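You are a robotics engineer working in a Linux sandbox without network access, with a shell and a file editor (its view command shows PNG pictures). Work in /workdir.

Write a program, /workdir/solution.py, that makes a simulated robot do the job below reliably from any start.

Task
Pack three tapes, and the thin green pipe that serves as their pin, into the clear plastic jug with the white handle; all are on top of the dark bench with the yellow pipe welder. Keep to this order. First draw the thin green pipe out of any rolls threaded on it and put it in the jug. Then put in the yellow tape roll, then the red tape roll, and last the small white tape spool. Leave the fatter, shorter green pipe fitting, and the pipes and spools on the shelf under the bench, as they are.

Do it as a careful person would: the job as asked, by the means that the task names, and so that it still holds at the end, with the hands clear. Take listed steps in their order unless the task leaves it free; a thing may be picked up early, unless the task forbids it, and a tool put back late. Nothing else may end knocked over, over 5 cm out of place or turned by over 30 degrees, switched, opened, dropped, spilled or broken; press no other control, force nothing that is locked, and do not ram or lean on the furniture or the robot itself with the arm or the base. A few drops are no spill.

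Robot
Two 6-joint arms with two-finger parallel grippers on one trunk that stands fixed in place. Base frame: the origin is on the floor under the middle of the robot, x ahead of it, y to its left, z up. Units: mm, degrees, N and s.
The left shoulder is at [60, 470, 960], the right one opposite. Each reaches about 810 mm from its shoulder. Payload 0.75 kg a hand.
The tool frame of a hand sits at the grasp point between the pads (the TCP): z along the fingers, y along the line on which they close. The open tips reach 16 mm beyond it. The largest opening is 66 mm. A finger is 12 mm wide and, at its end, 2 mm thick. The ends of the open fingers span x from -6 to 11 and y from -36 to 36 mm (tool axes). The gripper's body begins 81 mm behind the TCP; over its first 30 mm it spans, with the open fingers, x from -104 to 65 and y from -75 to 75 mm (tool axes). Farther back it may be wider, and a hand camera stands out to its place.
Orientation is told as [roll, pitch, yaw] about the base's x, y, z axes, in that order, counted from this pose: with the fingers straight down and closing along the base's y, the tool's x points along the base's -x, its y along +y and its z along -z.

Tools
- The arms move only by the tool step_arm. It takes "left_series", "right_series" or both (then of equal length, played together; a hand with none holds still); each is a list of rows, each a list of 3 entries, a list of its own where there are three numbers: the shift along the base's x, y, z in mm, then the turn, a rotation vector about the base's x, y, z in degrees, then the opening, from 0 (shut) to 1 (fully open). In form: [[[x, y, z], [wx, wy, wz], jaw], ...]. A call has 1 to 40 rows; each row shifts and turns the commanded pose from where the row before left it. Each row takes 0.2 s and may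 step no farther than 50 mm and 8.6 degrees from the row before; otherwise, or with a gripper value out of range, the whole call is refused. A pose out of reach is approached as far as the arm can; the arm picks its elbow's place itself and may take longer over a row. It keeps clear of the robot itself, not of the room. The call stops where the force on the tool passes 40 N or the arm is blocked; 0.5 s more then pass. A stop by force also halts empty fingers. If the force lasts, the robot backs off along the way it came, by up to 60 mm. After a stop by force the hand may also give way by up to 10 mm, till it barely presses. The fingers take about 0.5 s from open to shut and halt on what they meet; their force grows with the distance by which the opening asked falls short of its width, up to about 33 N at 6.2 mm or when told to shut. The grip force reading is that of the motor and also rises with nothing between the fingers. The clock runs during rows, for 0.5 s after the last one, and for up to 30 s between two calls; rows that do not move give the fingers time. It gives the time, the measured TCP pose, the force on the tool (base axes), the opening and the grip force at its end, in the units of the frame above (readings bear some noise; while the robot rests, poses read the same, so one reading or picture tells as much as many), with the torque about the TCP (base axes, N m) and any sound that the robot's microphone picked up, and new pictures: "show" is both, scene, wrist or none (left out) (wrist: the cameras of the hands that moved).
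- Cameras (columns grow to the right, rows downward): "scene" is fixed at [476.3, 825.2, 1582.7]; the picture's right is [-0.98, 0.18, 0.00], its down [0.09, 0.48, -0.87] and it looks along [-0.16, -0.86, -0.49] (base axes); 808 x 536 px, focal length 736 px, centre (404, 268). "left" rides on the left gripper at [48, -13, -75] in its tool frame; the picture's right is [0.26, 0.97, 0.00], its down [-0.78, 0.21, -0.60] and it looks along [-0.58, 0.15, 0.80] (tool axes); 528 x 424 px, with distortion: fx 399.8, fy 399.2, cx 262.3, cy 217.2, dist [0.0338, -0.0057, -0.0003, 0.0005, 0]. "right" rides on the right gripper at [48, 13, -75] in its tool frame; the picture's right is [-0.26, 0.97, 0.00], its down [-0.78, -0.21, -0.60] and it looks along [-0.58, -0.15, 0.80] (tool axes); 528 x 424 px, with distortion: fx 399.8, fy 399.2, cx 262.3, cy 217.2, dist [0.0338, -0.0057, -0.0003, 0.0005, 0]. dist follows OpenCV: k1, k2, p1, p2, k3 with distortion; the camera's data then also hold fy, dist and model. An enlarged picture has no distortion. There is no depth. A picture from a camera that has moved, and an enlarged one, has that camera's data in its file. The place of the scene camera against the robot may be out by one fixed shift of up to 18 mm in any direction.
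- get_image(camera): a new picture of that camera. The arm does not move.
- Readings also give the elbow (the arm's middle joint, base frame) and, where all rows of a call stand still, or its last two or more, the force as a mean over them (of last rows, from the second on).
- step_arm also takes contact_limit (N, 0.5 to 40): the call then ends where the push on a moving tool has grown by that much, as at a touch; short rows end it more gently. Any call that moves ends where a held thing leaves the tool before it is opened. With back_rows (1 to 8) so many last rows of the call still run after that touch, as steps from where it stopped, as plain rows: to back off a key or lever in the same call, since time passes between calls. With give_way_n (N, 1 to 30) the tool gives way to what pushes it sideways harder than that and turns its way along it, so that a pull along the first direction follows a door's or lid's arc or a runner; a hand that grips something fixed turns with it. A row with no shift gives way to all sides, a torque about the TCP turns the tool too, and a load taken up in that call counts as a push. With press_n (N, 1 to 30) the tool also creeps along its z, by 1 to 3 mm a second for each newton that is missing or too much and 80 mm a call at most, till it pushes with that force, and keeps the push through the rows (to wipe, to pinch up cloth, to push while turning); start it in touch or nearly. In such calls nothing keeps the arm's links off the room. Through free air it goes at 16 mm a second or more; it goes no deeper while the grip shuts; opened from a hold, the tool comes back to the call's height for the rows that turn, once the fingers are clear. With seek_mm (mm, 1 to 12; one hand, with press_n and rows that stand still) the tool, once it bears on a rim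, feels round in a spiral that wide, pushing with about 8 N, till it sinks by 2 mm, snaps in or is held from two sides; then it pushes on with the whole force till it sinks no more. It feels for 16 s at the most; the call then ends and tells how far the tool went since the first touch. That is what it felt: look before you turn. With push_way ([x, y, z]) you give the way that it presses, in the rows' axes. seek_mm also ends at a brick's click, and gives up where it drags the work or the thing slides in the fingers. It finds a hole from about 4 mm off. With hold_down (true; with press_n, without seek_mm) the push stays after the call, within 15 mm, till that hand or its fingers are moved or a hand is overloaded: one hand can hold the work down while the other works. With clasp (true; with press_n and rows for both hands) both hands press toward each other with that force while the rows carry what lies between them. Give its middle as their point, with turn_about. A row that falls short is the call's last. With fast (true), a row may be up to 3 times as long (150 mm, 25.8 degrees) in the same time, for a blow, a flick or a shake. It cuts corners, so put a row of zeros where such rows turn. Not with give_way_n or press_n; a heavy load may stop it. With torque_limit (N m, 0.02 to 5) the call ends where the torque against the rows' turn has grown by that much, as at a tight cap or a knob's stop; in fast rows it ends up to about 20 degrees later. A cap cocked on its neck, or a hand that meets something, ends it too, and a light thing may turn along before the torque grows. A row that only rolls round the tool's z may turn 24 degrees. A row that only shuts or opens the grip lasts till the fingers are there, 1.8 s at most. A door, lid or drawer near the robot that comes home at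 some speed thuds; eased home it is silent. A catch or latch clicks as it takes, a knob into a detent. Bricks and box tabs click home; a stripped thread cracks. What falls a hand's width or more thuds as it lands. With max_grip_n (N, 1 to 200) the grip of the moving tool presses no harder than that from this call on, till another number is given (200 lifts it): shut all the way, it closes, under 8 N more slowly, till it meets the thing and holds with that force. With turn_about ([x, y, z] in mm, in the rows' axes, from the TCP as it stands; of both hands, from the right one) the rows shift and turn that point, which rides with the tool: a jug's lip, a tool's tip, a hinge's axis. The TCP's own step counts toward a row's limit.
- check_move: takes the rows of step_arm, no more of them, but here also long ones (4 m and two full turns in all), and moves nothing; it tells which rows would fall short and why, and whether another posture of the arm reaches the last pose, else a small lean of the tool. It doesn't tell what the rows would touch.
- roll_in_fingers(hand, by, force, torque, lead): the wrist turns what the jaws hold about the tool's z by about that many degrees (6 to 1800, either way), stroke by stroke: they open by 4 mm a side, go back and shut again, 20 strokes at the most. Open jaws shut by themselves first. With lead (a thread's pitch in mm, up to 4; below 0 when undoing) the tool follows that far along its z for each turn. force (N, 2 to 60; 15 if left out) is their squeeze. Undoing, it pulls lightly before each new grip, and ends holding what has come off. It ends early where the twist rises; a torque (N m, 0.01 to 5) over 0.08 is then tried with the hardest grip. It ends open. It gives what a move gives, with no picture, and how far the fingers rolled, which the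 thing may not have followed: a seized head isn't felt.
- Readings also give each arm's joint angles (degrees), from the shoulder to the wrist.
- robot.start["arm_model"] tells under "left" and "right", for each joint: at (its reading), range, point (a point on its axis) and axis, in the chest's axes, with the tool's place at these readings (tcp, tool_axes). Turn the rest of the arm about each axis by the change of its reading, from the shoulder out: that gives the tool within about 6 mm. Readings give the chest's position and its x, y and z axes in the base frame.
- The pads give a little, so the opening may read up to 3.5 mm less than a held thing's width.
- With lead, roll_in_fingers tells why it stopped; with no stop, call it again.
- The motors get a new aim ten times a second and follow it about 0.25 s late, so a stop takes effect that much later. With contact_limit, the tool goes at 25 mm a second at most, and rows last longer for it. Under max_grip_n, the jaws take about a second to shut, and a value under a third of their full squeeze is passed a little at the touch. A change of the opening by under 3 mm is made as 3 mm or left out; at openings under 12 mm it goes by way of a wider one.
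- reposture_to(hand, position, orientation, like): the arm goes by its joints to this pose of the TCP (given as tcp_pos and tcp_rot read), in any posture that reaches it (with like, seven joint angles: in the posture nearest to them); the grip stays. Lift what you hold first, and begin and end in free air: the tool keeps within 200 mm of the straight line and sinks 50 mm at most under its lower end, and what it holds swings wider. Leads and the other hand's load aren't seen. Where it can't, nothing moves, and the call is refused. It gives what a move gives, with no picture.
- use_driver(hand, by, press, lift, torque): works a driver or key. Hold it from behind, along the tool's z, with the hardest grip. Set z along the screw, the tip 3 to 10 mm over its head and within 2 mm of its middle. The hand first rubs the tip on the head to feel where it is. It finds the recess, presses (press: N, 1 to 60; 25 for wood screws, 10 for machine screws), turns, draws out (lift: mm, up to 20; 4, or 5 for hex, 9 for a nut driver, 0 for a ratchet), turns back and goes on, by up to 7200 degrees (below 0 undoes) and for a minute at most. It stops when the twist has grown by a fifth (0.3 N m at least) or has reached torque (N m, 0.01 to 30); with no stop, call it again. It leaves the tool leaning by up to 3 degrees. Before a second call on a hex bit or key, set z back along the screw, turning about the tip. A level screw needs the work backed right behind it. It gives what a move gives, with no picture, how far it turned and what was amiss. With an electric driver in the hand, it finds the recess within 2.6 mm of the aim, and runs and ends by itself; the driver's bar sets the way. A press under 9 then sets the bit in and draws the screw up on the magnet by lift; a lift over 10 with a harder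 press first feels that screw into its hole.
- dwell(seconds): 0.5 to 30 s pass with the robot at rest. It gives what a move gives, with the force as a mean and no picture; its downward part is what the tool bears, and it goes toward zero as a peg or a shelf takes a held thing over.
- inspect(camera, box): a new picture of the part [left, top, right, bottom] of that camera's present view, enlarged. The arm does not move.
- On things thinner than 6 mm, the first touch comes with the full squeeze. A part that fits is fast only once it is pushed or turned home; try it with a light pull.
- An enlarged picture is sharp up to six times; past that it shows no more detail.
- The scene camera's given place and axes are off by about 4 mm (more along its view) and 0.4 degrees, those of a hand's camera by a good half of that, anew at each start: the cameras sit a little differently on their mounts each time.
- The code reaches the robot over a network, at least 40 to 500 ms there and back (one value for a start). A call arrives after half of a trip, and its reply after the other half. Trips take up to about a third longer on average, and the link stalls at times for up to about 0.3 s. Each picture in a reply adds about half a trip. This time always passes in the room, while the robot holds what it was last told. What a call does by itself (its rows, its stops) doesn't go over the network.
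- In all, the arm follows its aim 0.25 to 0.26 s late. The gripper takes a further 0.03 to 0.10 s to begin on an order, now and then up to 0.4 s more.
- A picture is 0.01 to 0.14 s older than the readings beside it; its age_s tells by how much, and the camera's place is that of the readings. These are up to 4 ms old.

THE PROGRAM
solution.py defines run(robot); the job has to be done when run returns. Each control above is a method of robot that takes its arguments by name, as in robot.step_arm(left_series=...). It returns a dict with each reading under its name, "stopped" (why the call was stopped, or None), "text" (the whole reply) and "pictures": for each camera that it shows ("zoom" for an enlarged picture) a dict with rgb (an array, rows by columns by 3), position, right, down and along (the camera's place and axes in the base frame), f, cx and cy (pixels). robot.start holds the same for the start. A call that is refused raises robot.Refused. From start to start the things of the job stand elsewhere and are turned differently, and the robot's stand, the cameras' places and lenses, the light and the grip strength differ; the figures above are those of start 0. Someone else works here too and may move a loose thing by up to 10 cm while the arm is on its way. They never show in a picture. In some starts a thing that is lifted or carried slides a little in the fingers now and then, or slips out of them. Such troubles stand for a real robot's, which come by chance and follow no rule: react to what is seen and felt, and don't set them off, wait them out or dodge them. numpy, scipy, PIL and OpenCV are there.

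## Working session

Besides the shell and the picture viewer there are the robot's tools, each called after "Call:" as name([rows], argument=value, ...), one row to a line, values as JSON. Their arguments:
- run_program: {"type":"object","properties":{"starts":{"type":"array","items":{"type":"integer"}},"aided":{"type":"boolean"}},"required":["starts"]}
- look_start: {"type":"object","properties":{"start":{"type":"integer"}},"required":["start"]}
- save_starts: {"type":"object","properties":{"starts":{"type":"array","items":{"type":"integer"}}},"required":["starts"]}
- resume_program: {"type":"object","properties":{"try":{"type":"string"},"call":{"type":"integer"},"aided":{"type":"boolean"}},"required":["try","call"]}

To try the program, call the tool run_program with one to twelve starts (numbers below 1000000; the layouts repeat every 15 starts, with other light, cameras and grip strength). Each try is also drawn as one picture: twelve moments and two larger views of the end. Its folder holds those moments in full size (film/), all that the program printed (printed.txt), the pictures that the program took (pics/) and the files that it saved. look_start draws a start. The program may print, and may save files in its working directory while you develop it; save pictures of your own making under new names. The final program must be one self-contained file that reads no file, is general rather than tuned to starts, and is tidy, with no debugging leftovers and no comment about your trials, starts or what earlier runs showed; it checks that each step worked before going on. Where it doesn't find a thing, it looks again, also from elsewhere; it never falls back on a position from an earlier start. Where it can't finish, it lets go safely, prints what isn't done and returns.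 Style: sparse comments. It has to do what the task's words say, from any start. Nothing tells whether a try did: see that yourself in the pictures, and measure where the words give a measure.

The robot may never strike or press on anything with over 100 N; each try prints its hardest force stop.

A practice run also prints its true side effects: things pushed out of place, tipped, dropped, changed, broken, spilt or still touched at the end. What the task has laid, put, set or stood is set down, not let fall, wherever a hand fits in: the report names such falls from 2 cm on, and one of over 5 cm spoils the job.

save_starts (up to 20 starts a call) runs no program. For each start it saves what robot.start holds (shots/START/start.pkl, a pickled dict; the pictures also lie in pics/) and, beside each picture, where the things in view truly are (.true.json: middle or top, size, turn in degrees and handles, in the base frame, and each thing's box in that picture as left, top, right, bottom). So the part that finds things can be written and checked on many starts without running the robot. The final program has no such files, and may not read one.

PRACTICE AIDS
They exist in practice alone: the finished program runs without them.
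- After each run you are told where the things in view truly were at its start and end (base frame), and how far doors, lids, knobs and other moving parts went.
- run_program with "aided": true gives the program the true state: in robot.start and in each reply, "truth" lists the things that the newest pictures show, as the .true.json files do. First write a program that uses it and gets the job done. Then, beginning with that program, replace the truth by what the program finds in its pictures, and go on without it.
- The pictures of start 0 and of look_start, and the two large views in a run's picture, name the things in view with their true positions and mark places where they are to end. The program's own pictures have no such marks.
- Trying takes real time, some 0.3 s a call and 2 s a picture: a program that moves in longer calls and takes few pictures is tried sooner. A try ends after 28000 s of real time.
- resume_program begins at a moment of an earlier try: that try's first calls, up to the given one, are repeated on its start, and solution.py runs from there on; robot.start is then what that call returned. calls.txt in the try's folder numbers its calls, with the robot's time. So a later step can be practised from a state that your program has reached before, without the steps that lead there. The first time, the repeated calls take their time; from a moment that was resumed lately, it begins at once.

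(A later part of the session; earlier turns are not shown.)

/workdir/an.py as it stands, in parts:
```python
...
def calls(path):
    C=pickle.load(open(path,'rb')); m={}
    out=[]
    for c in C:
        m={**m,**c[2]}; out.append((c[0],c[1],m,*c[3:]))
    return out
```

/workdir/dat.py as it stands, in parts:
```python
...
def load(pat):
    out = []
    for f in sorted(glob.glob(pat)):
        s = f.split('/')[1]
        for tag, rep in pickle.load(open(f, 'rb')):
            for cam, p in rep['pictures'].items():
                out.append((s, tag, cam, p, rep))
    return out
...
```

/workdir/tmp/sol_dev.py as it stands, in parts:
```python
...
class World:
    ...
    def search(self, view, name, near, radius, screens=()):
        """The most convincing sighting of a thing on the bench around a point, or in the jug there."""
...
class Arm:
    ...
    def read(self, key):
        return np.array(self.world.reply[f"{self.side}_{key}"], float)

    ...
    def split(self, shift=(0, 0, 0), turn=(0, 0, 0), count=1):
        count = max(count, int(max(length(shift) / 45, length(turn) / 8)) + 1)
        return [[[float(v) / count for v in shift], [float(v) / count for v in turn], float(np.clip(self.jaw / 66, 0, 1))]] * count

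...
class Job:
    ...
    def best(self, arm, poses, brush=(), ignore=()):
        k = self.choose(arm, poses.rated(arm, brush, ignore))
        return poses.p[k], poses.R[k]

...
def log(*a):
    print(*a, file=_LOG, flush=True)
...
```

```bash
cd /workdir; for s in 112 113 114; do awk '/^draw_pipe/{f=1} f{print} /^pick right/{if(f)exit}' runs/023_start$s/log.txt | awk '/^approach/{g=1} g{print}' | grep -v "^check\|^settle" | tail -13 | cut -c1-190; echo; done; head -50 runs/023_start110/log.txt | cut -c1-200 | grep -A1 "get_image\|^[a-z]" | head -60
```

```text
     saw y490,-137,904/0 p491,-135,913/0 r491,-136,885/0 w490,-136,866/0 lost f b859 err [-1.2  0.2  1.  -0.3  0.3 -0.4]
    13 get_image {'camera': 'left'} P488,-140,915/0 J483,160,935/0 T490,-140,904/0 T490,-140,885/0 W488,-140,868/0
     saw y491,-138,903/0 p490,-137,914/0 lost f b859 err [ 4.8  5.3 -1.  -1.   1.5  1.6]
    14 l 27.9 4 [  5.3 -23.4 -23.4] -> [ 473.9 -123.3  944.6] [  2.6 -58.3 -48.7] F [-10.  22.   0.] w 44.0 
    15 get_image {'camera': 'left'} P488,-140,915/0 J483,160,935/0 T490,-140,904/0 T490,-140,885/0 W488,-140,868/0
     saw y492,-138,903/0 p490,-138,914/0 lost f b859 err [ 5.3  5.7 -1.1 -1.3  1.7  1.7]
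    16 l 30.2 3 [ 6.  -7.6 -8.3] -> [ 478.3 -132.3  936. ] [  3.8 -58.  -50.2] F [-12.  23.   0.] w 44.0 
    17 l 31.6 2 [10.3 -1.9 -7.3] -> [ 486.4 -135.5  931.6] [  4.6 -58.7 -50.6] F [-13.  23.   3.] w 44.0 
    18 l 32.6 1 [-0.9 -1.1 -2.8] -> [ 487.8 -136.1  931.6] [  4.3 -58.4 -50. ] F [-11.  22.   2.] w 44.0 
 => approach None
bear left [-0. -0. -8.] ([ 493.1 -130.4  930.5] R(-44,58))
    19 l 33.8 2 [ -3.1   5.4 -31.6] -> [ 488.6 -135.5  930.4] [  5.5 -58.2 -51.5] F [-4. 10. 14.] w 44.0 
pick right pipe pull_choices (arm)

    15 get_image {'camera': 'left'} P388,-140,915/0 J370,59,935/0 T390,-140,904/0 T390,-140,885/0 W388,-140,868/0
     saw y381,-130,910/0 p379,-130,920/0 lost f b865 err [-12.4  -0.2  -0.8  -0.4   0.8  -0.6]
    16 l 28.3 4 [ 34.5 -14.  -12.9] -> [ 369.4 -116.8  940.2] [  3.  -65.9 -17. ] F [-7. 24.  1.] w 44.0 
    17 l 29.2 1 [-3.6 -4.9 31.3] -> [ 368.2 -122.3  950.3] [  1.  -67.  -15.8] F [-1.  8. -4.] w 44.0 
    18 l 30.2 1 [-0.1  5.5 -9.4] -> [ 367.7 -118.7  944.2] [  3.  -66.4 -17.3] F [  7. -24.  -4.] w 44.0 
    19 get_image {'camera': 'left'} P388,-140,915/0 J370,59,935/0 T390,-140,904/0 T390,-140,885/0 W388,-140,868/0
     saw y381,-131,910/0 p379,-131,920/0 lost f b865 err [-12.7  -0.9  -0.   -0.4   0.8  -1.1]
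    20 l 32.3 3 [ 15.8  -6.  -19. ] -> [ 381.2 -122.8  944.5] [  0.1 -66.9 -13.8] F [-7. 26.  1.] w 44.0 
    21 l 33.4 2 [  6.9  -2.7 -11.4] -> [ 387.9 -124.6  932.6] [  1.2 -66.7 -14.6] F [-9. 26.  1.] w 44.0 
 => approach None
bear left [-0. -0. -8.] ([ 375.3 -126.1  932.7] R(-14,66))
    22 l 34.5 2 [ -1.7   5.1 -24.8] -> [ 388.2 -125.   930.7] [  2.2 -66.8 -15.7] F [-2. -3. 10.] w 44.2 
pick right pipe pull_choices (arm)

    13 get_image {'camera': 'left'} P388,-140,915/0 J377,113,935/0 T390,-140,904/0 T390,-140,885/0 W388,-140,868/0
     saw y377,-138,911/0 p376,-138,921/0 lost f b866 err [-16.6  -6.5   8.   -0.6  -1.   -1.3]
    14 l 24.5 5 [ 40.6  -5.2 -28.7] -> [ 377.9 -113.2  946.7] [ -0.4 -57.  -36.1] F [-7. 18.  1.] w 43.9 
    15 l 25.2 1 [ -0.4   5.5 -11.3] -> [ 378.8 -110.9  940.3] [  0.2 -56.4 -36.5] F [ 0. -1.  4.] w 43.9 
    16 l 25.9 1 [ 2.1 -5.7 35.7] -> [ 381.3 -113.2  946.5] [ -0.7 -57.4 -35.5] F [-2.  4. -6.] w 43.9 
    17 get_image {'camera': 'left'} P388,-140,915/0 J377,113,935/0 T390,-140,904/0 T390,-140,885/0 W388,-140,868/0
     saw y377,-139,910/0 p376,-139,921/0 lost f b866 err [-16.4  -7.4   8.4  -0.6  -1.   -1.6]
    18 l 27.6 3 [  5.4  -4.9 -35.5] -> [ 385.5 -117.3  934.1] [ -0.1 -56.9 -35.8] F [-8. 18.  2.] w 43.9 
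    19 l 28.6 2 [ 7.6 -5.7 -7.7] -> [ 394.5 -122.3  926.5] [  0.  -57.  -35.8] F [-8. 18.  2.] w 43.9 
 => approach None
bear left [-0. -0. -8.] ([ 378.  -130.2  934.9] R(-37,58))
    20 l 29.5 2 [ -2.8   7.2 -26.9] -> [ 394.6 -122.3  923.7] [ -1.1 -57.  -34.6] F [  7. -17.  12.] w 44.2 
pick right pipe pull_choices (arm)

find yellow
hint yellow
    1 get_image {'camera': 'scene'} P488,-140,915/0 J461,33,935/0 T490,-140,904/0 T490,-140,885/0 W488,-140,868/0
 => hint [ 490.9 -143.9  918.1]
watch right [ 490.9 -143.9  918.1] 0
travel right [ 333.9 -262.7 1118.5] R(37,14) jaw=66
    2 r 2.5 8 [ 30.4 -77.6 -76. ] -> [ 331.  -265.6 1119.4] [  0.9 -13.5  36.8] F [10.  9. 10.] w 66.0 
settle right [ 333.9 -262.7 1118.5] R(37,14) 6 2
    3 get_image {'camera': 'right'} P488,-140,915/0 J461,33,935/0 T490,-140,904/0 T490,-140,885/0 W488,-140,868/0
     saw y477,-137,904/0* p475,-138,916/0 r477,-137,886/0* w475,-137,868/0* lost fj b861 err [ 1.  -0.6  0.  -2.1 -1.7  2.3]
pack pipe
find jug
hint jug
    4 get_image {'camera': 'scene'} P488,-140,915/0 J461,33,935/0 T490,-140,904/0 T490,-140,885/0 W488,-140,868/0
 => hint [439.2 331.4 949.1]
watch left [439.2 331.4 949.1] 0
travel left [ 254.2  399.  1149.5] R(-20,14) jaw=66
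    5 l 5.6 6 [-50.8 -70.  -42.8] -> [ 251.2  401.5 1150.4] [  0.1 -13.9 -19.6] F [ 8. -1. 10.] w 66.0 
settle left [ 254.2  399.  1149.5] R(-20,14) 6 2
    6 get_image {'camera': 'left'} P488,-140,915/0 J461,33,935/0 T490,-140,904/0 T490,-140,885/0 W488,-140,868/0
     saw lost fj b861 err [0. 0. 0. 0. 0. 0.]
watch left [460.1  64.6 921.2] 0
travel left [ 321.8  204.8 1121.7] R(-45,14) jaw=66
    7 l 9.9 11 [  77.1 -201.4  -31.7] -> [ 325.9  201.5 1115.5] [  0.  -13.1 -45.9] F [-8. 11. -8.] w 66.0 
settle left [ 321.8  204.8 1121.7] R(-45,14) 6 2
    8 l 10.7 1 [-10.1   9.4  12.1] -> [ 320.8  204.2 1122.5] [ -0.1 -14.4 -45.5] F [ 10. -10.   8.] w 66.0 
    9 get_image {'camera': 'left'} P488,-140,915/0 J461,33,935/0 T490,-140,904/0 T490,-140,885/0 W488,-140,868/0
     saw y478,-139,902/2* p477,-138,911/0 j434,24,930/0 lost f b856 err [-13.   -7.3   1.2  -3.5   4.8   0.8]
team
 => team (left inf)
better_places inf
 => better_places ([[ 433.  -177.5  911.5]].. [7.  7.2 8.2 8.3 8.6 9.2 9.6 9.6])
move_stack [[ 433.  -177.5  911.5]].. [7.  7.2 8.2 8.3 8.6 9.2 9.6 9.6]
make_room right (([ 476.3 -141.   962.7] R(45,35)) ([ 431.2 -179.   962.2] R(37,35))) [434.3  24.7 930.3]
watch left [434.3  24.7 930.3] 0 (([ 476.3 -141.   962.7] R(45,35)) ([ 431.2 -179.   962.2] R(37,35)) ([ 476.3 -141.  1052.7] R(45,35)) ([ 431.2 -179.  1052.2] R(37,35)))
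pick right pipe <lambda>
approach right (pipe) <lambda> ()
travel right [ 459.6 -158.  1009. ] R(45,35) jaw=38
    10 r 21.4 10 [112.4  95.1 -93.1] -> [ 437.6 -177.3 1026.3] [  3.3 -34.9  41.6] F [-12.  -9.  -4.] w 38.0 
--
settle right [ 459.6 -158.  1009. ] R(45,35) 6 2
check right
    12 get_image {'camera': 'left'} P488,-140,915/0 J461,33,935/0 T490,-140,904/0 T490,-140,885/0 W488,-140,868/0
     saw j434,25,929/0 y480,-140,900/0 p478,-140,910/0 lost f b855 err [-13.6  -4.8   2.4  -3.6   5.    0.8]
    13 get_image {'camera': 'right'} P488,-140,915/0 J461,33,935/0 T490,-140,904/0 T490,-140,885/0 W488,-140,868/0
     saw y482,-140,901/0 p481,-140,911/0 lost f b856 err [-7.2  7.1 -5.1 -2.6 -2.   2.5]
settle right [ 471.9 -150.1  984.1] R(45,35) 2.5 3
    14 r 24.3 3 [ 22.4  -2.1 -20.7] -> [ 479.4 -156.7  987.9] [  4.2 -35.3  40.3] F [-13.  -9.  -2.] w 38.0 
    15 get_image {'camera': 'right'} P488,-140,915/0 J461,33,935/0 T490,-140,904/0 T490,-140,885/0 W488,-140,868/0
     saw y482,-139,901/0 p481,-139,911/0 lost f b856 err [-8.1  8.1 -5.6 -2.7 -2.1  2.9]
```

```bash
cd /workdir; cat > tmp/fk3.py <<'E'
import sys,glob,re,pickle,numpy as np
from scipy.spatial.transform import Rotation
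np.set_printoptions(precision=1,suppress=True,linewidth=220)
FD=np.diag([-1.,1,-1]); SH={'left':np.array([60,470,960]),'right':np.array([60,-470,960])}
def top(r,name):
    c=[t for t in r.get('truth',[]) if t['name']==name]
    return max(c,key=lambda t:t['centre'][2]) if c else None
rows=[]
for run in sorted(sum([glob.glob(f'runs/{a}*') for a in sys.argv[1:]],[])):
    try: C=pickle.load(open(f'{run}/calls.pkl','rb')); L=open(f'{run}/log.txt').read().split('\n')
    except Exception: continue
    n=0; starts=[]; last=None
    for l in L:
        m=re.match(r'\s+(\d+) ',l)
        if m: n=int(m[1])
        if l.startswith('bear') and last is None or l.startswith('draw_pipe'): last=n if l.startswith('bear') else None
        if l.startswith('pull'): starts.append((n,l,last))
    for i,(n,l,nb) in enumerate(starts):
        h=l.split()[2]; p='left' if h=='right' else 'right'
        rest=np.array([float(x) for x in re.search(r'\[(.*?)\]',l)[1].split()])
        rb=C[nb][2]; r0=C[n][2]; R=Rotation.from_euler('xyz',r0[h+'_tcp_rot'],degrees=True).as_matrix()@FD
        fw=R[:,2]*[1,1,0]; fw/=np.linalg.norm(fw); side=np.cross([0,0,1],fw)
        P=C[nb][3]
        if side@(P['pipe'][0]-SH[p])<0: side=-side
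        now=rest+np.array(r0[h+'_tcp_pos'])-rb[h+'_tcp_pos']
        fc=now+R@[9,0,13]
        y0,p0=top(r0,'insulating tape'),top(r0,'short water pipe')
        if not y0 or not p0: continue
        yp=np.array(y0['centre'],float)-p0['centre']
        k=n+1; best=(0,0,0,0); stop=''; F=0
        while k<len(C) and C[k][0]=='step_arm' and C[k][2][p+'_tcp_pos'][2]<r0[p+'_tcp_pos'][2]+25 and C[k][2][p+'_gripper_width']>6:
            r=C[k][2]; y,w=top(r,'insulating tape'),top(r,'thread tape')
            if y and w and y.get('tilt',0)>=best[0]:
                d=np.array(w['centre'],float)-y['centre']; best=(y.get('tilt',0),d@side,d@fw,(np.cross(side,[0,0,1])@r[h+'_moment'])*1000/max(r[h+'_wrist_force'][2],5))
            F=max(F,-r[p+'_wrist_force'][2])
            if r['stopped']: stop='STOP'; break
            k+=1
        off=fc-P['pipe'][0]-yp
        rows.append((off@side,f"{run[5:]}.{i} {h[0]} off out {off@side:5.1f} along {off@fw:5.1f} y-p {yp@side:4.1f} w {r0[h+'_gripper_width']:.0f} tilt {best[0]:2d} swing out {best[1]:3.0f} along {best[2]:3.0f} lever {best[3]:4.0f} F {F:.0f} n {k-n} {stop}"))
for _,t in sorted(rows): print(t)
E
python3 tmp/fk3.py 017 018 019 020 021 022 023
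```

```text
018_start86.0 l off out  -2.8 along  -0.9 y-p  1.9 w 46 tilt  0 swing out  -2 along  -0 lever    1 F 24 n 7 
021_start77.0 l off out  -1.9 along  -0.2 y-p  1.5 w 43 tilt  3 swing out   1 along  -2 lever  -10 F 27 n 11 
018_start77.0 l off out  -1.7 along  -0.9 y-p  2.1 w 46 tilt  3 swing out  -0 along  -3 lever    0 F 26 n 11 
018_start75.0 l off out  -1.5 along  -2.2 y-p  2.9 w 46 tilt  4 swing out  -2 along  -4 lever   -9 F 29 n 11 
018_start87.0 l off out  -1.3 along   0.8 y-p  1.0 w 46 tilt  1 swing out  -2 along  -1 lever    9 F 21 n 7 
021_start109.0 r off out  -1.1 along  -1.8 y-p  0.8 w 43 tilt  0 swing out  -0 along  -2 lever   -5 F 18 n 7 
021_start169.0 r off out  -1.0 along  -0.4 y-p  1.1 w 43 tilt  1 swing out   0 along  -2 lever   -9 F 24 n 11 
022_start184.0 r off out  -0.7 along   2.8 y-p  7.2 w 44 tilt  0 swing out  -6 along   5 lever   -9 F 24 n 11 
017_start72.0 l off out  -0.6 along  -1.5 y-p  1.5 w 46 tilt  0 swing out  -2 along  -1 lever    9 F 22 n 8 
019_start104.0 l off out  -0.5 along  -0.7 y-p  2.6 w 46 tilt  0 swing out  -1 along  -2 lever  -15 F 14 n 6 
017_start71.0 l off out  -0.4 along  -2.0 y-p  1.9 w 46 tilt  0 swing out  -1 along  -0 lever    5 F 17 n 6 
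017_start49.0 r off out  -0.1 along  -1.1 y-p -0.1 w 46 tilt  1 swing out   1 along   4 lever  -49 F 18 n 7 STOP
018_start82.0 l off out   0.2 along  -0.1 y-p  0.9 w 46 tilt  0 swing out  -2 along  -1 lever    8 F 24 n 9 
017_start66.0 l off out   0.5 along   0.5 y-p  0.7 w 46 tilt 10 swing out   1 along  -8 lever   -1 F 31 n 12 STOP
019_start95.0 l off out   0.6 along  -0.0 y-p  2.2 w 46 tilt  0 swing out  -2 along   3 lever  -21 F 18 n 7 
018_start78.0 l off out   0.7 along  -1.6 y-p  1.0 w 46 tilt  0 swing out  -1 along  -2 lever  -12 F 16 n 6 
023_start107.0 l off out   0.7 along   0.6 y-p  1.6 w 44 tilt  1 swing out  -0 along  -2 lever   -1 F 21 n 7 
021_start66.0 l off out   0.8 along  -0.3 y-p  0.5 w 43 tilt  1 swing out   1 along  -2 lever  -11 F 26 n 8 
022_start124.0 r off out   1.0 along   5.3 y-p  3.3 w 44 tilt  0 swing out   0 along   0 lever    0 F 23 n 8 STOP
019_start90.0 l off out   1.1 along   0.3 y-p  0.7 w 46 tilt  0 swing out  -1 along  -1 lever   -8 F 24 n 8 
021_start118.0 r off out   1.3 along   1.9 y-p  0.7 w 44 tilt  1 swing out  -0 along  -7 lever   -5 F 19 n 7 
019_start91.0 l off out   1.3 along  -0.5 y-p  0.5 w 46 tilt  0 swing out  -2 along  -2 lever    0 F 15 n 6 
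017_start74.0 l off out   1.3 along  -0.3 y-p -0.6 w 46 tilt  0 swing out   1 along  -6 lever  -11 F 24 n 10 
023_start110.3 l off out   1.3 along   3.3 y-p -6.9 w 44 tilt 13 swing out   8 along   3 lever  -37 F 27 n 11 
019_start97.0 l off out   1.4 along  -0.8 y-p  1.4 w 46 tilt  0 swing out  -1 along  -1 lever   -3 F 23 n 11 
017_start68.0 l off out   1.4 along   1.7 y-p  0.5 w 46 tilt  4 swing out   0 along  -4 lever   -9 F 28 n 11 
017_start60.0 l off out   1.4 along   1.3 y-p  0.7 w 46 tilt  0 swing out  -1 along  -1 lever   -5 F 24 n 8 
019_start94.0 r off out   1.4 along  -1.0 y-p  0.7 w 46 tilt  1 swing out   1 along  -1 lever  -15 F 20 n 9 
017_start67.0 l off out   1.4 along  -1.4 y-p  0.0 w 46 tilt  0 swing out  -2 along  -1 lever   19 F 16 n 7 
019_start93.0 l off out   1.8 along   0.1 y-p  0.7 w 46 tilt  0 swing out  -0 along  -1 lever  -13 F 23 n 11 
023_start115.0 l off out   1.9 along  -2.5 y-p -0.0 w 44 tilt  1 swing out  -2 along   1 lever    7 F 26 n 9 
023_start117.0 l off out   1.9 along   0.7 y-p  1.2 w 44 tilt  1 swing out  -2 along  -1 lever    5 F 20 n 7 
023_start105.0 l off out   2.0 along   1.1 y-p  1.4 w 44 tilt  0 swing out   0 along   0 lever    0 F 20 n 7 
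017_start44.0 l off out   2.1 along   2.0 y-p -0.8 w 46 tilt  0 swing out  -1 along  -1 lever  -11 F 12 n 6 
022_start66.0 l off out   2.3 along   2.5 y-p  1.4 w 44 tilt  9 swing out   0 along  -7 lever   17 F 32 n 11 STOP
021_start154.0 r off out   2.3 along  -1.0 y-p -2.6 w 44 tilt  1 swing out   3 along   2 lever    3 F 22 n 9 
022_start69.0 l off out   2.4 along  -2.8 y-p  1.8 w 44 tilt  0 swing out  -1 along  -1 lever   -2 F 21 n 7 
023_start111.0 l off out   2.4 along   2.4 y-p  0.4 w 44 tilt  1 swing out   1 along  -2 lever   -5 F 25 n 8 
021_start139.0 r off out   2.5 along   0.4 y-p  3.0 w 44 tilt  1 swing out  -3 along   5 lever   -7 F 29 n 11 
018_start76.0 l off out   2.5 along   0.1 y-p  0.6 w 46 tilt  0 swing out  -1 along  -2 lever    1 F 22 n 8 
022_start35.0 l off out   2.5 along   1.1 y-p  2.0 w 44 tilt  1 swing out  -1 along  -2 lever   -9 F 26 n 11 
017_start69.1 l off out   2.6 along  -1.6 y-p -3.6 w 46 tilt  1 swing out  10 along  -1 lever  -10 F 20 n 7 
023_start116.0 l off out   2.7 along  -1.7 y-p  1.0 w 44 tilt  1 swing out  -2 along  -1 lever   18 F 26 n 8 
021_start124.0 r off out   2.9 along  -1.8 y-p -4.0 w 43 tilt  0 swing out   0 along   0 lever    0 F 20 n 9 
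017_start61.0 l off out   3.1 along  -1.6 y-p  1.3 w 46 tilt  0 swing out  -1 along  -2 lever  -10 F 16 n 6 
023_start106.0 l off out   3.3 along  -1.6 y-p  1.3 w 44 tilt  0 swing out  -1 along  -2 lever   -7 F 28 n 10 
017_start63.0 l off out   3.4 along   1.4 y-p -0.9 w 46 tilt  0 swing out  -0 along  -1 lever  -16 F 23 n 11 
022_start77.0 l off out   3.5 along   1.3 y-p  0.6 w 44 tilt  5 swing out  -1 along  -4 lever    3 F 30 n 11 
022_start139.0 r off out   3.5 along   5.5 y-p  3.9 w 45 tilt  0 swing out  -4 along   6 lever  -12 F 26 n 11 
023_start113.0 l off out   3.6 along   0.3 y-p  0.7 w 44 tilt 12 swing out   9 along  -3 lever  -24 F 28 n 14 
019_start103.0 r off out   3.6 along  -0.3 y-p  2.4 w 46 tilt  0 swing out   0 along   0 lever    0 F 29 n 11 
018_start84.0 l off out   3.7 along  -0.2 y-p  0.6 w 46 tilt  0 swing out  -1 along  -2 lever   -5 F 17 n 6 
022_start148.0 r off out   4.6 along   0.3 y-p -0.1 w 44 tilt  0 swing out   1 along  -7 lever   -4 F 24 n 11 
023_start113.2 l off out   4.9 along  -1.8 y-p -5.3 w 44 tilt  9 swing out  10 along  -2 lever  -16 F 33 n 12 STOP
023_start112.2 l off out   5.1 along   2.2 y-p -2.7 w 44 tilt  9 swing out   7 along   3 lever  -33 F 20 n 8 
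023_start108.0 l off out   5.8 along   1.7 y-p  0.3 w 44 tilt  0 swing out  -1 along  -2 lever   -0 F 21 n 8 
017_start69.0 l off out   6.5 along  -1.8 y-p  0.4 w 46 tilt 15 swing out  11 along  -5 lever  -64 F 33 n 11 STOP
023_start110.2 l off out   7.0 along   2.2 y-p -5.6 w 44 tilt 11 swing out  13 along  -3 lever  -49 F 33 n 13 STOP
023_start110.1 l off out   7.3 along   0.8 y-p -7.7 w 44 tilt 11 swing out  11 along  -1 lever  -25 F 34 n 11 STOP
023_start113.1 l off out   8.2 along   1.9 y-p -8.0 w 44 tilt  7 swing out   9 along   0 lever  -40 F 38 n 12 
023_start114.0 l off out   8.6 along   0.0 y-p  0.6 w 44 tilt 12 swing out  11 along   0 lever  -39 F 30 n 11 STOP
023_start112.1 l off out   8.9 along   1.5 y-p -7.4 w 44 tilt 12 swing out  12 along   1 lever  -34 F 28 n 12 STOP
023_start112.0 l off out   9.0 along   2.3 y-p  0.0 w 44 tilt 14 swing out  13 along  -4 lever   -9 F 30 n 11 STOP
023_start110.0 l off out  13.4 along   6.2 y-p -7.6 w 44 tilt 10 swing out  11 along   2 lever  -42 F 30 n 12 
```

```bash
cd /workdir; awk '/^draw_pipe/{n++} n>=4{print}' runs/023_start110/log.txt | grep -n "" | sed -n '95,260p' | grep -v "^[0-9]*: *[0-9]* [lr] \|settle\|^[0-9]*:bear" | cut -c1-200
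```

```text
95:    300 get_image {'camera': 'left'} P479,-207,1019/3 J486,21,935/0 T421,-174,890/55 T456,-149,885/0 W456,-151,868/0
96:     saw j461,12,931/0 r451,-153,882/0 f535,-302,930/7* y409,-165,897/56* w451,-155,865/0 lost y b857 err [-5.9  1.8  0.7 -2.6  6.5  2.4]
97:put_in_jug right pipe
98:    301 get_image {'camera': 'right'} P479,-207,1019/3 J486,21,935/0 T421,-174,890/55 T456,-149,885/0 W456,-151,868/0
99:     saw p482,-206,1012/0* lost y b857 err [  1.1   4.7 -16.3  -3.7  -1.7   1.2] p[28.5  1.5 43. ]/37
100:make_room right (([ 442.9   14.2 1128.2] R(53,42)) ([ 451.4   25.  1012.6] R(53,35))) [461.   12.4 931.2]
101:watch left [461.   12.4 931.2] 0 (([ 442.9   14.2 1128.2] R(53,42)) ([ 451.4   25.  1012.6] R(53,35)))
102:travel left [ 359.9  217.5 1094.4] R(-63,23) jaw=66
106:travel right [ 442.9   14.2 1128.2] R(53,42)
111:    307 get_image {'camera': 'left'} P469,15,1091/31 J486,21,935/0 T421,-174,890/55 T456,-149,885/0 W456,-151,868/0
112:     saw j461,11,931/0 r451,-153,882/0 f535,-303,930/6* lost y b857 err [-8.4 -4.1  3.8 -5.   4.8  2.1]
113:    308 get_image {'camera': 'right'} P469,15,1091/31 J486,21,935/0 T421,-174,890/55 T456,-149,885/0 W456,-151,868/0
114:     saw p469,13,1084/30* lost y b857 err [-1.8  6.2 -5.8 -2.1 -3.5  1. ] p[27.1  1.  44.2]/36
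121:let_go right 28.4
130:confirm right pipe
131:    319 get_image {'camera': 'left'} P465,20,903/56 J486,21,935/0 T421,-174,890/55 T456,-149,885/0 W456,-151,868/0
132:     saw j462,11,931/0 r451,-153,882/0 f535,-303,929/6* lost py b857 err [-8.6 -4.2  3.8 -5.   4.8  2. ]
133:watch right [461.9  11.9 931.5]
134:travel right [ 379.2 -166.9 1132. ] R(65,14) jaw=66
137:    321 get_image {'camera': 'right'} P465,20,903/56 J486,21,935/0 T421,-174,890/55 T456,-149,885/0 W456,-151,868/0
138:     saw j461,11,931/0 r452,-154,882/0 w453,-155,865/0 p459,16,899/87* lost py b857 err [ 3.4  1.7 -7.9 -3.1 -2.6  0.3]
139: => confirm True
140:pack yellow
141:find yellow
142:watch right [ 410.5 -165.9  897. ] 0
143:travel right [ 261.8 -294.9 1097.5] R(40,14) jaw=66
147:    324 get_image {'camera': 'right'} P465,20,903/56 J486,21,935/0 T421,-174,890/55 T456,-149,885/0 W456,-151,868/0
148:     saw j462,12,931/0 r452,-153,882/0 y418,-178,886/55* lost p b857 err [ 5.7 -2.7 -4.5 -3.  -3.1  1.1]
149:packer yellow
150: => packer right
151:make_room right (([ 436.8 -178.1  908.7] R(169,44)) ([ 459.3    7.5 1088. ] R(50,35)) ([ 459.3    7.5 1002.1] R(50,35))) [462.   12.  931.8]
152:watch left [462.   12.  931.8] 0 (([ 436.8 -178.1  908.7] R(169,44)) ([ 459.3    7.5 1088. ] R(50,35)) ([ 459.3    7.5 1002.1] R(50,35)) ([ 436.8 -178.1  998.7] R(156,40)))
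153:travel left [ 332.1  160.  1132.2] R(-48,14) jaw=66
157:pick right yellow <lambda>
158:approach right (yellow) <lambda> ()
159:travel right [ 442.2 -185.8  945.4] R(155,54) jaw=45
161:check right
162:    328 get_image {'camera': 'left'} P465,20,903/56 J486,21,935/0 T421,-174,890/55 T456,-149,885/0 W456,-151,868/0
163:     saw j462,12,931/0 r452,-153,882/0 f536,-302,929/6* lost p b857 err [-10.1  -2.4  -0.8  -3.6   5.7   1.1]
169:check right
170:    333 get_image {'camera': 'left'} P465,20,903/56 J486,21,935/0 T417,-178,888/47 T456,-148,885/0 W456,-151,868/0
171:     saw j461,12,931/0 lost p b857 err [-10.   -2.9  -0.9  -3.5   5.6   1.1]
172:    334 get_image {'camera': 'right'} P465,20,903/56 J486,21,935/0 T417,-178,888/47 T456,-148,885/0 W456,-151,868/0
173:     saw y418,-179,886/47* lost py b857 err [ -5.    6.4 -14.5  -4.   -1.7   1.3]
174:SETBACK in approach the yellow one is not where it was seen
175:SETBACK in pick the yellow one is not where it was seen
176:recover True
178:withdraw right
181:find jug
182:watch left [462.   12.  931.7] 0
183:    337 get_image {'camera': 'left'} P465,20,903/56 J486,21,935/0 T417,-178,888/47 T456,-148,885/0 W456,-151,868/0
184:     saw j461,12,931/0 lost py b857 err [-9.9 -3.3 -1.  -3.4  5.6  1.1]
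185:find yellow
186:watch right [ 418.1 -179.6  886.5] 0
187:travel right [ 265.1 -303.6 1087. ] R(39,14) jaw=66
191:    340 get_image {'camera': 'right'} P465,20,903/56 J486,21,935/0 T417,-178,888/47 T456,-148,885/0 W456,-151,868/0
192:     saw j462,12,931/0 r453,-153,882/0 f536,-302,929/6* y416,-181,883/47* lost p b857 err [ 6.8 -3.7 -4.8 -3.2 -3.3  1.5]
193:packer yellow
194: => packer left
195:recover True
196:find jug
197:watch left [462.1  12.6 932. ] 0
198:    341 get_image {'camera': 'left'} P465,20,903/56 J486,21,935/0 T417,-178,888/47 T456,-148,885/0 W456,-151,868/0
199:     saw j462,12,932/0 f536,-301,929/6* lost p b857 err [-9.7 -3.1 -0.9 -3.4  5.6  1.1]
200:find yellow
201:watch right [ 416.5 -181.5  883.8] 0
202:    342 get_image {'camera': 'right'} P465,20,903/56 J486,21,935/0 T417,-178,888/47 T456,-148,885/0 W456,-151,868/0
203:     saw j462,12,932/0 y416,-181,883/47* r453,-153,882/0 f536,-301,929/6* lost p b857 err [ 6.2 -3.6 -5.5 -3.1 -3.4  1.4]
204:packer yellow
205: => packer left
206:recover True
207:find jug
208:watch left [462.2  12.7 932. ] 0
209:    343 get_image {'camera': 'left'} P465,20,903/56 J486,21,935/0 T417,-178,888/47 T456,-148,885/0 W456,-151,868/0
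210:     saw j462,12,932/0 f536,-301,929/6* lost p b857 err [-9.6 -3.2 -0.9 -3.4  5.7  1.2]
211:find yellow
212:watch right [ 416.1 -181.8  883.7] 0
213:    344 get_image {'camera': 'right'} P465,20,903/56 J486,21,935/0 T417,-178,888/47 T456,-148,885/0 W456,-151,868/0
214:     saw y415,-181,883/47* r453,-153,882/0 f536,-301,929/6* lost p b857 err [ 6.3 -3.6 -5.6 -3.1 -3.4  1.4]
215:packer yellow
216: => packer left
217:recover True
218:find jug
219:watch left [462.2  12.7 932.1] 0
220:    345 get_image {'camera': 'left'} P465,20,903/56 J486,21,935/0 T417,-178,888/47 T456,-148,885/0 W456,-151,868/0
221:     saw j462,12,932/0 f536,-301,929/6* lost p b857 err [-9.6 -3.3 -0.9 -3.4  5.6  1.2]
222:find yellow
223:watch right [ 415.9 -181.9  883.8] 0
224:travel right [ 300.1 -341.2 1084.2] R(53,14) jaw=66
227:    347 get_image {'camera': 'right'} P465,20,903/56 J486,21,935/0 T417,-178,888/47 T456,-148,885/0 W456,-151,868/0
228:     saw j462,12,932/0 y415,-181,883/47* r453,-153,882/0 w454,-155,865/0 lost p b857 err [ 4.9 -5.4 -7.  -3.7 -2.4  1.2]
229:packer yellow
230: => packer right
231:make_room right (([ 408.2 -206.9  882.9] R(51,40)) ([ 453.4   15.7 1067.1] R(50,34)) ([ 453.4   15.7 1007.1] R(50,34))) [462.1  12.8 932.1]
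232:watch left [462.1  12.8 932.1] 0 (([ 408.2 -206.9  882.9] R(51,40)) ([ 453.4   15.7 1067.1] R(50,34)) ([ 453.4   15.7 1007.1] R(50,34)) ([ 408.2 -206.9  972.9] R(51,40)))
233:travel left [ 271.8  139.6 1095.3] R(-33,23) jaw=66
237:pick right yellow <lambda>
238:approach right (yellow) <lambda> ()
239:SETBACK in approach the right hand finds no pose that is free and within reach
240:SETBACK in pick the right hand finds no pose that is free and within reach
241:recover True
242:find jug
243:watch left [462.1  12.8 932.1] 0
244:travel left [ 332.1  160.7 1132.6] R(-48,14) jaw=66
248:    352 get_image {'camera': 'left'} P465,20,903/56 J486,21,935/0 T417,-178,888/47 T456,-148,885/0 W456,-151,868/0
249:     saw j462,12,932/0 r453,-153,882/0 f536,-301,929/6* lost p b857 err [-9.8 -3.  -0.8 -3.5  5.7  1.3]
250:find yellow
251:watch right [ 415.8 -181.8  883.9] 0
252:travel right [ 262.8 -305.7 1084.3] R(39,14) jaw=66
255:    354 get_image {'camera': 'right'} P465,20,903/56 J486,21,935/0 T417,-178,888/47 T456,-148,885/0 W456,-151,868/0
256:     saw j462,12,932/0 y415,-181,884/47* r453,-153,882/0 lost p b857 err [ 5.8 -3.8 -5.2 -3.  -3.3  1.2]
257:packer yellow
258: => packer left
259:recover True
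260:find jug
```

```bash
cd /workdir; cat tmp/rt.py; cat ed.py; cat src/c_view.py
```

```text
import sys; sys.path.insert(0,'/workdir')
from rv import *
run='runs/'+sys.argv[1]; k=int(sys.argv[2]); goal=np.array(eval(sys.argv[3]),float); h,t=eval(sys.argv[4])
w,cam,wanted,T=restore(run,k); arm=w.arms[cam]; w.home={n:w.pose[n][0] for n in w.pose}
R=hand_axes(h,t); print('start',arm.pose()[0],arm.angles(*arm.pose()),'goal',arm.angles(goal,R),arm.strain(goal[None],R[None]))
for at,axes in (arm.pose(),(goal,R)):
    tips,rest=arm.points(arm.jaw); pts=placed(np.vstack([tips,rest]),at,axes)
    print({n:round(float(d(pts).min())) for n,d in w.obstacles(arm)})
    up, back = grid([0, 40, 90, 150, 210], [0, 60, 130])
    stops = at + up[:, None] * UP + back[:, None] * unit((axes[:, 0] - axes[:, 2]) * [1, 1, 0])
    leaning = arm.within_reach(stops, np.tile(axes, (len(stops), 1, 1)))
    print(arm.strain(stops,leaning), arm.clearance(stops,leaning,arm.jaw,('bench',)))
try:
    way,gap=arm.route(goal,R,('bench',)); print(arm.chain(way)[2].round(),gap)
except Setback as e: print(e)
def sub(f,a,b):
    f=f if '/' in f or f.endswith('.py') else __import__('glob').glob(f'src/{f}_*.py')[0]
    t=open(f).read(); assert t.count(a)==1,(f,t.count(a),a); open(f,'w').write(t.replace(a,b))
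def cut(f,a,b,new):
    """replaces from the start of a up to (not including) b"""
    f=f if '/' in f or f.endswith('.py') else __import__('glob').glob(f'src/{f}_*.py')[0]
    t=open(f).read(); assert t.count(a)==1,(f,t.count(a),a); i=t.index(a); j=t.index(b,i+1) if b else len(t); open(f,'w').write(t[:i]+new+t[j:])
class View:
    """One picture with its colour maps."""

    def __init__(self, picture):
        rgb = picture["rgb"].astype(np.float32)
        self.f, self.centre = picture["f"], np.array([picture["cx"], picture["cy"]], float)
        if picture.get("dist") is not None:
            K = np.array([[self.f, 0, picture["cx"]], [0, picture["fy"], picture["cy"]], [0, 0, 1]])
            square = K.copy()
            square[1, 1] = self.f
            maps = cv2.initUndistortRectifyMap(K, np.array(picture["dist"]), None, square, rgb.shape[1::-1], cv2.CV_32FC1)
            rgb = cv2.remap(rgb, *maps, cv2.INTER_LINEAR, borderMode=cv2.BORDER_REPLICATE)
        self.eye = np.array(picture["position"], float)
        self.axes = Rotation.from_matrix(np.transpose([picture[k] for k in ("right", "down", "along")])).as_matrix()
        self.told = self.eye, self.axes
        self.rgb = cv2.GaussianBlur(rgb, (0, 0), 0.8)
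        hue, sat, val = cv2.split(cv2.cvtColor(self.rgb / 255, cv2.COLOR_RGB2HSV))
        vivid = ramp(val, 0.05, 0.12)
        self.colour = {
            "yellow": ramp(hue, 31, 41) * ramp(hue, 85, 70) * ramp(sat, 0.33, 0.52) * vivid,
            "red": ramp(abs((hue + 178) % 360 - 180), 18, 10) * ramp(sat, 0.42, 0.62) * vivid,
            "green": ramp(hue, 85, 108) * ramp(hue, 180, 163) * ramp(sat, 0.19, 0.35) * vivid,
            "white": np.log(self.rgb.min(2) + 12) / 0.5}
        self.pale = ramp(sat, 0.42, 0.3)
        self.light = np.log(self.rgb.mean(2) + 25)
        self.open = np.zeros(hue.shape, np.float32)
        self.open[2:-2, 2:-2] = 1

    def correct(self, pivot, shift, turn):
        self.eye, self.axes = pivot + shift + turn @ (self.told[0] - pivot), turn @ self.told[1]

    def project(self, points):
        q = (points - self.eye) @ self.axes
        return self.centre + self.f * q[..., :2] / np.maximum(q[..., 2:], 1)

    def ray(self, uv):
        q = (np.asarray(uv, float) - self.centre) / self.f
        return np.concatenate([q, np.ones_like(q[..., :1])], -1) @ self.axes.T

    def pixel(self, point):
        return np.maximum((point - self.eye) @ self.axes[:, 2], 20) / self.f

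    def cover(self, points):
        """Masks a finger. Its place in the picture is known only roughly, so its darkness marks the edge."""
        points, hull, square = points[(points - self.eye) @ self.axes[:, 2] > 8], np.zeros_like(self.open), np.ones((29, 29))
        cv2.fillConvexPoly(hull, cv2.convexHull(np.clip(self.project(points), -9000, 9000).astype(np.int32)), 1)
        dark = self.light < np.median(self.light[hull > 0]) + 0.45
        self.open *= 1 - cv2.dilate(np.maximum(cv2.erode(hull, square), cv2.dilate(hull, square) * dark), square[:5, :5])

    def sample(self, image, points):
        uv = self.project(points).astype(np.float32)
        flat = np.resize(uv, (-(-uv.size // 2048), 1024, 2))
        values = cv2.remap(image, flat, None, cv2.INTER_LINEAR)
        return values.reshape(-1, *image.shape[2:])[:uv.size // 2].reshape(uv.shape[:-1] + image.shape[2:])

    def colour_step(self, colour, inner, outer):
        step = self.sample(self.colour[colour], inner) - self.sample(self.colour[colour], outer)
        return np.clip(step, 0, 1) * (self.sample(self.pale, inner) if colour == "white" else 1)

    def outline(self, shape, p, R, step):
        q, n, span, clear = shape.outline(np.einsum("nji,nj->ni", R, self.eye - p), step)
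        back = R.transpose(0, 2, 1)
        return p[:, None] + q @ back, n @ back, span, clear

    def exposed(self, shape, p, R, others, step):
        """The outline at one pose, and which of its points no other thing hides."""
        q, n, span, clear = self.outline(shape, p[None], R[None], step)
        keep = span[0] > 0
        q, n, span, clear = q[0, keep], n[0, keep], span[0, keep], clear[keep]
        bare = np.ones(len(q), bool)
        sight = q[:, None] + unit(self.eye - q)[:, None] * np.geomspace(3, max(length(self.eye - p) - 40, 10), 36)[:, None]
        for distance in others:
            bare &= distance(sight).min(1) > -0.7
        return q, n, span, clear, bare

    def in_view(self, shape, p, R, others, spread):
        """The least share of the coloured outline that shows, over shifts across the line of sight."""
        shares = []
        for shift in frame_along(p - self.eye).T[[0, 1, 0, 1]] * spread * np.c_[[1, 1, -1, -1]]:
            q, _, span, clear, bare = self.exposed(shape, p + shift, R, others, 6)
            shares.append((span * bare * self.sample(self.open, q))[~clear].sum() / (span[~clear].sum() + 1e-6))
        return min(shares)

    def score(self, colour, q, n, span, gap):
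        seen = span * self.sample(self.open, q + gap * n) * self.sample(self.open, q - gap * n)
        hits = seen * self.colour_step(colour, q - gap * n, q + gap * n)
        return hits.sum(-1) / (0.6 * seen.sum(-1) + 0.4 * span.sum(-1) + 1e-6)

    def scores(self, shape, p, R, gap):
        """How well each of many rough poses matches the picture."""
        scores = []
        for k in range(0, len(p), 2000):
            q, n, span, clear = self.outline(shape, p[k:k + 2000], R[k:k + 2000], 12)
            scores.append(self.score(shape.colour, q[:, ~clear], n[:, ~clear], span[:, ~clear], gap))
        return np.concatenate(scores)

    def blobs(self, shape, points):
        """How much a spot of a shape's colour and size stands out at each point."""
        image, values = self.colour[shape.colour], np.zeros(len(points))
        sizes = np.exp2(np.log2(shape.mark_size / self.pixel(points)).round())
        for size in np.unique(sizes[sizes < 200]):
            shrink = max(1.0, size / 4)
            small = cv2.resize(image, None, fx=1 / shrink, fy=1 / shrink, interpolation=cv2.INTER_AREA)
            near, wide = (cv2.GaussianBlur(small, (0, 0), k * size / shrink) for k in (0.7, 2.2))
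            values[sizes == size] = self.sample(cv2.resize(near - wide, image.shape[::-1]), points[sizes == size])
        return values

    def guesses(self, shape, axes, floors, places, count):
        """The best rough poses over places on the bench, each apart from the others."""
        marks = np.vstack([places + (floor + shape.rest_height(axes).mean() + shape.mark[2]) * UP for floor in floors])
        strength = self.blobs(shape, marks)
        best = np.argsort(-strength)[:min(18000 // len(axes), 5000, (strength > 0.015).sum())]
        if len(best):
            mark, R = grid(best, np.arange(len(axes)))
            rise = shape.rest_height(axes) - shape.rest_height(axes).mean()
            p, R = marks[mark] + rise[R, None] * UP - axes[R] @ shape.mark, axes[R]
            score = self.scores(shape, p, R, max(3.0, 1.5 * self.pixel(marks[best[0]])))
            for _ in range(count):
                k = score.argmax()
                if score[k] > 0.12:
                    yield p[k], R[k]
                score[length(p - p[k]) < 15] = 0

    def nearby(self, shape, p, R, others, spread):
        """The best match among shifts across the line of sight."""
        q, n, span, clear, bare = self.exposed(shape, p, R, others, 6)
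        keep, stride = bare & ~clear, max(1.5, spread / 5)
        if not keep.any():
            return p
        steps = np.arange(-np.ceil(3 * spread / stride), np.ceil(3 * spread / stride) + 1) * stride
        shifts = np.stack(grid(steps, steps, [0]), -1) @ frame_along(p - self.eye).T
        score = self.score(shape.colour, q[keep] + shifts[:, None], n[keep], span[keep], max(stride, 1.5 * self.pixel(p)))
        return p + shifts[(score - 0.012 * (length(shifts) / spread) ** 2).argmax()]

    def edges(self, shape, p, R, reach, others):
        """Edge strength along the normals of a shape's outline."""
        pixel = self.pixel(p)
        q, n, span, clear, bare = self.exposed(shape, p, R, others, max(2.5, 2 * pixel))
        stride = max(0.35 * pixel, reach / 40)
        t = np.arange(-np.ceil(reach / stride), np.ceil(reach / stride) + 1) * stride
        at = q[:, None] + t[:, None] * n[:, None]
        near, far = max(0.8 * pixel, stride) * n[:, None], max(2 * pixel, 0.9) * n[:, None]
        slope = np.linalg.norm(self.sample(self.rgb, at + near) - self.sample(self.rgb, at - near), axis=-1)
        strength = self.colour_step(shape.colour, at - far, at + far) * ramp(slope, 2, 10)
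        if clear.any():
            faint = abs(self.sample(self.light, at + near) - self.sample(self.light, at - near))
            slope[clear] = faint[clear]
            strength[clear] = 0.6 * ramp(faint[clear], 0.008, 0.05)
        peak = np.zeros(slope.shape, bool)
        peak[:, 1:-1] = (slope[:, 1:-1] > slope[:, :-2]) & (slope[:, 1:-1] >= slope[:, 2:])
        free = self.sample(self.open, at + far) * self.sample(self.open, at - far)
        return q, n, t, strength * peak * free, span * bare * free[:, len(t) // 2], span, clear

    def fit(self, shape, p, R, others=(), sway=4.0, reach=6.0):
        """Refines a pose on the picture's edges; sway is the doubt about its tilt in degrees."""
        start, R0, pixel = p, R, self.pixel(p)
        doubt = np.diag(1 / np.square([40, 40, 40, sway, sway, 30]))
        for width in np.geomspace(max(reach, 4 * pixel), max(1.5, 2.5 * pixel), 4):
            pose = p, R
            q, n, t, strength, seen, span, clear = self.edges(shape, p, R, width, others)
            J = np.hstack([n, np.radians(np.cross(q - p, n))])
            own = np.kron(np.eye(2), R)
            prior, pull = own @ doubt @ own.T, np.r_[start - p, turn_of(R0 @ R.T)]
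            change = np.zeros(6)
            for sigma in np.geomspace(width / 1.5, width / 4, 6):
                like = strength ** 2 * np.exp(-0.5 * ((t - (J @ change)[:, None]) / sigma) ** 2)
                mass = like.sum(1)
                weight = seen / 10 * mass / (mass + 0.15) / (0.25 + 0.25 * pixel ** 2)
                information = J.T @ (weight[:, None] * J)
                change = np.linalg.solve(information + prior, J.T @ (weight * (like @ t) / (mass + 1e-9)) + prior @ pull)
            p, R = p + change[:3], rotation(change[3:]) @ R
        miss, close = abs(t - (J @ change)[:, None]), max(0.8, 1.2 * pixel)
        hit = (strength * (miss < close)).max(1, initial=0)
        if clear.any():
            _, _, t, strength, *_ = self.edges(shape, *pose, 8 * close, others)
            hit -= clear * 0.7 * (strength * (abs(t) > 2 * close)).sum(1) / 6
        match = [(hit * seen)[part].sum() / (seen[part].sum() + 1e-6) for part in (~clear, clear)]
        shown = [seen[part].sum() / (span[part].sum() + 1e-6) for part in (~clear, clear)]
        noise = np.diag(np.repeat([0.4 + pixel ** 2, 0.5], 3))
        noise[:3, :3] += np.outer(p - self.eye, p - self.eye) / 80 ** 2
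        return Sighting(p, R, np.linalg.solve(np.eye(6) + information @ noise, information), match, shown, seen[~clear].sum() / pixel)


class Sighting:
    """A fitted pose. Match and shown are shares of the coloured outline, and of the clear one."""

    def __init__(self, p, R, information, match, shown, pixels):
        self.p, self.R, self.information = p, R, information
        self.enough = shown[0] > 0.3 or pixels > 170
        self.shown = np.mean(shown) if shown[1] > 0 else shown[0]
        self.match = match[0]
        if shown[1] > 0:
            self.match = (shown[0] * match[0] + shown[1] * min(2 * match[1], 0.75)) / (shown[0] + shown[1])
        self.evidence = (self.match - 0.3) * self.shown
```

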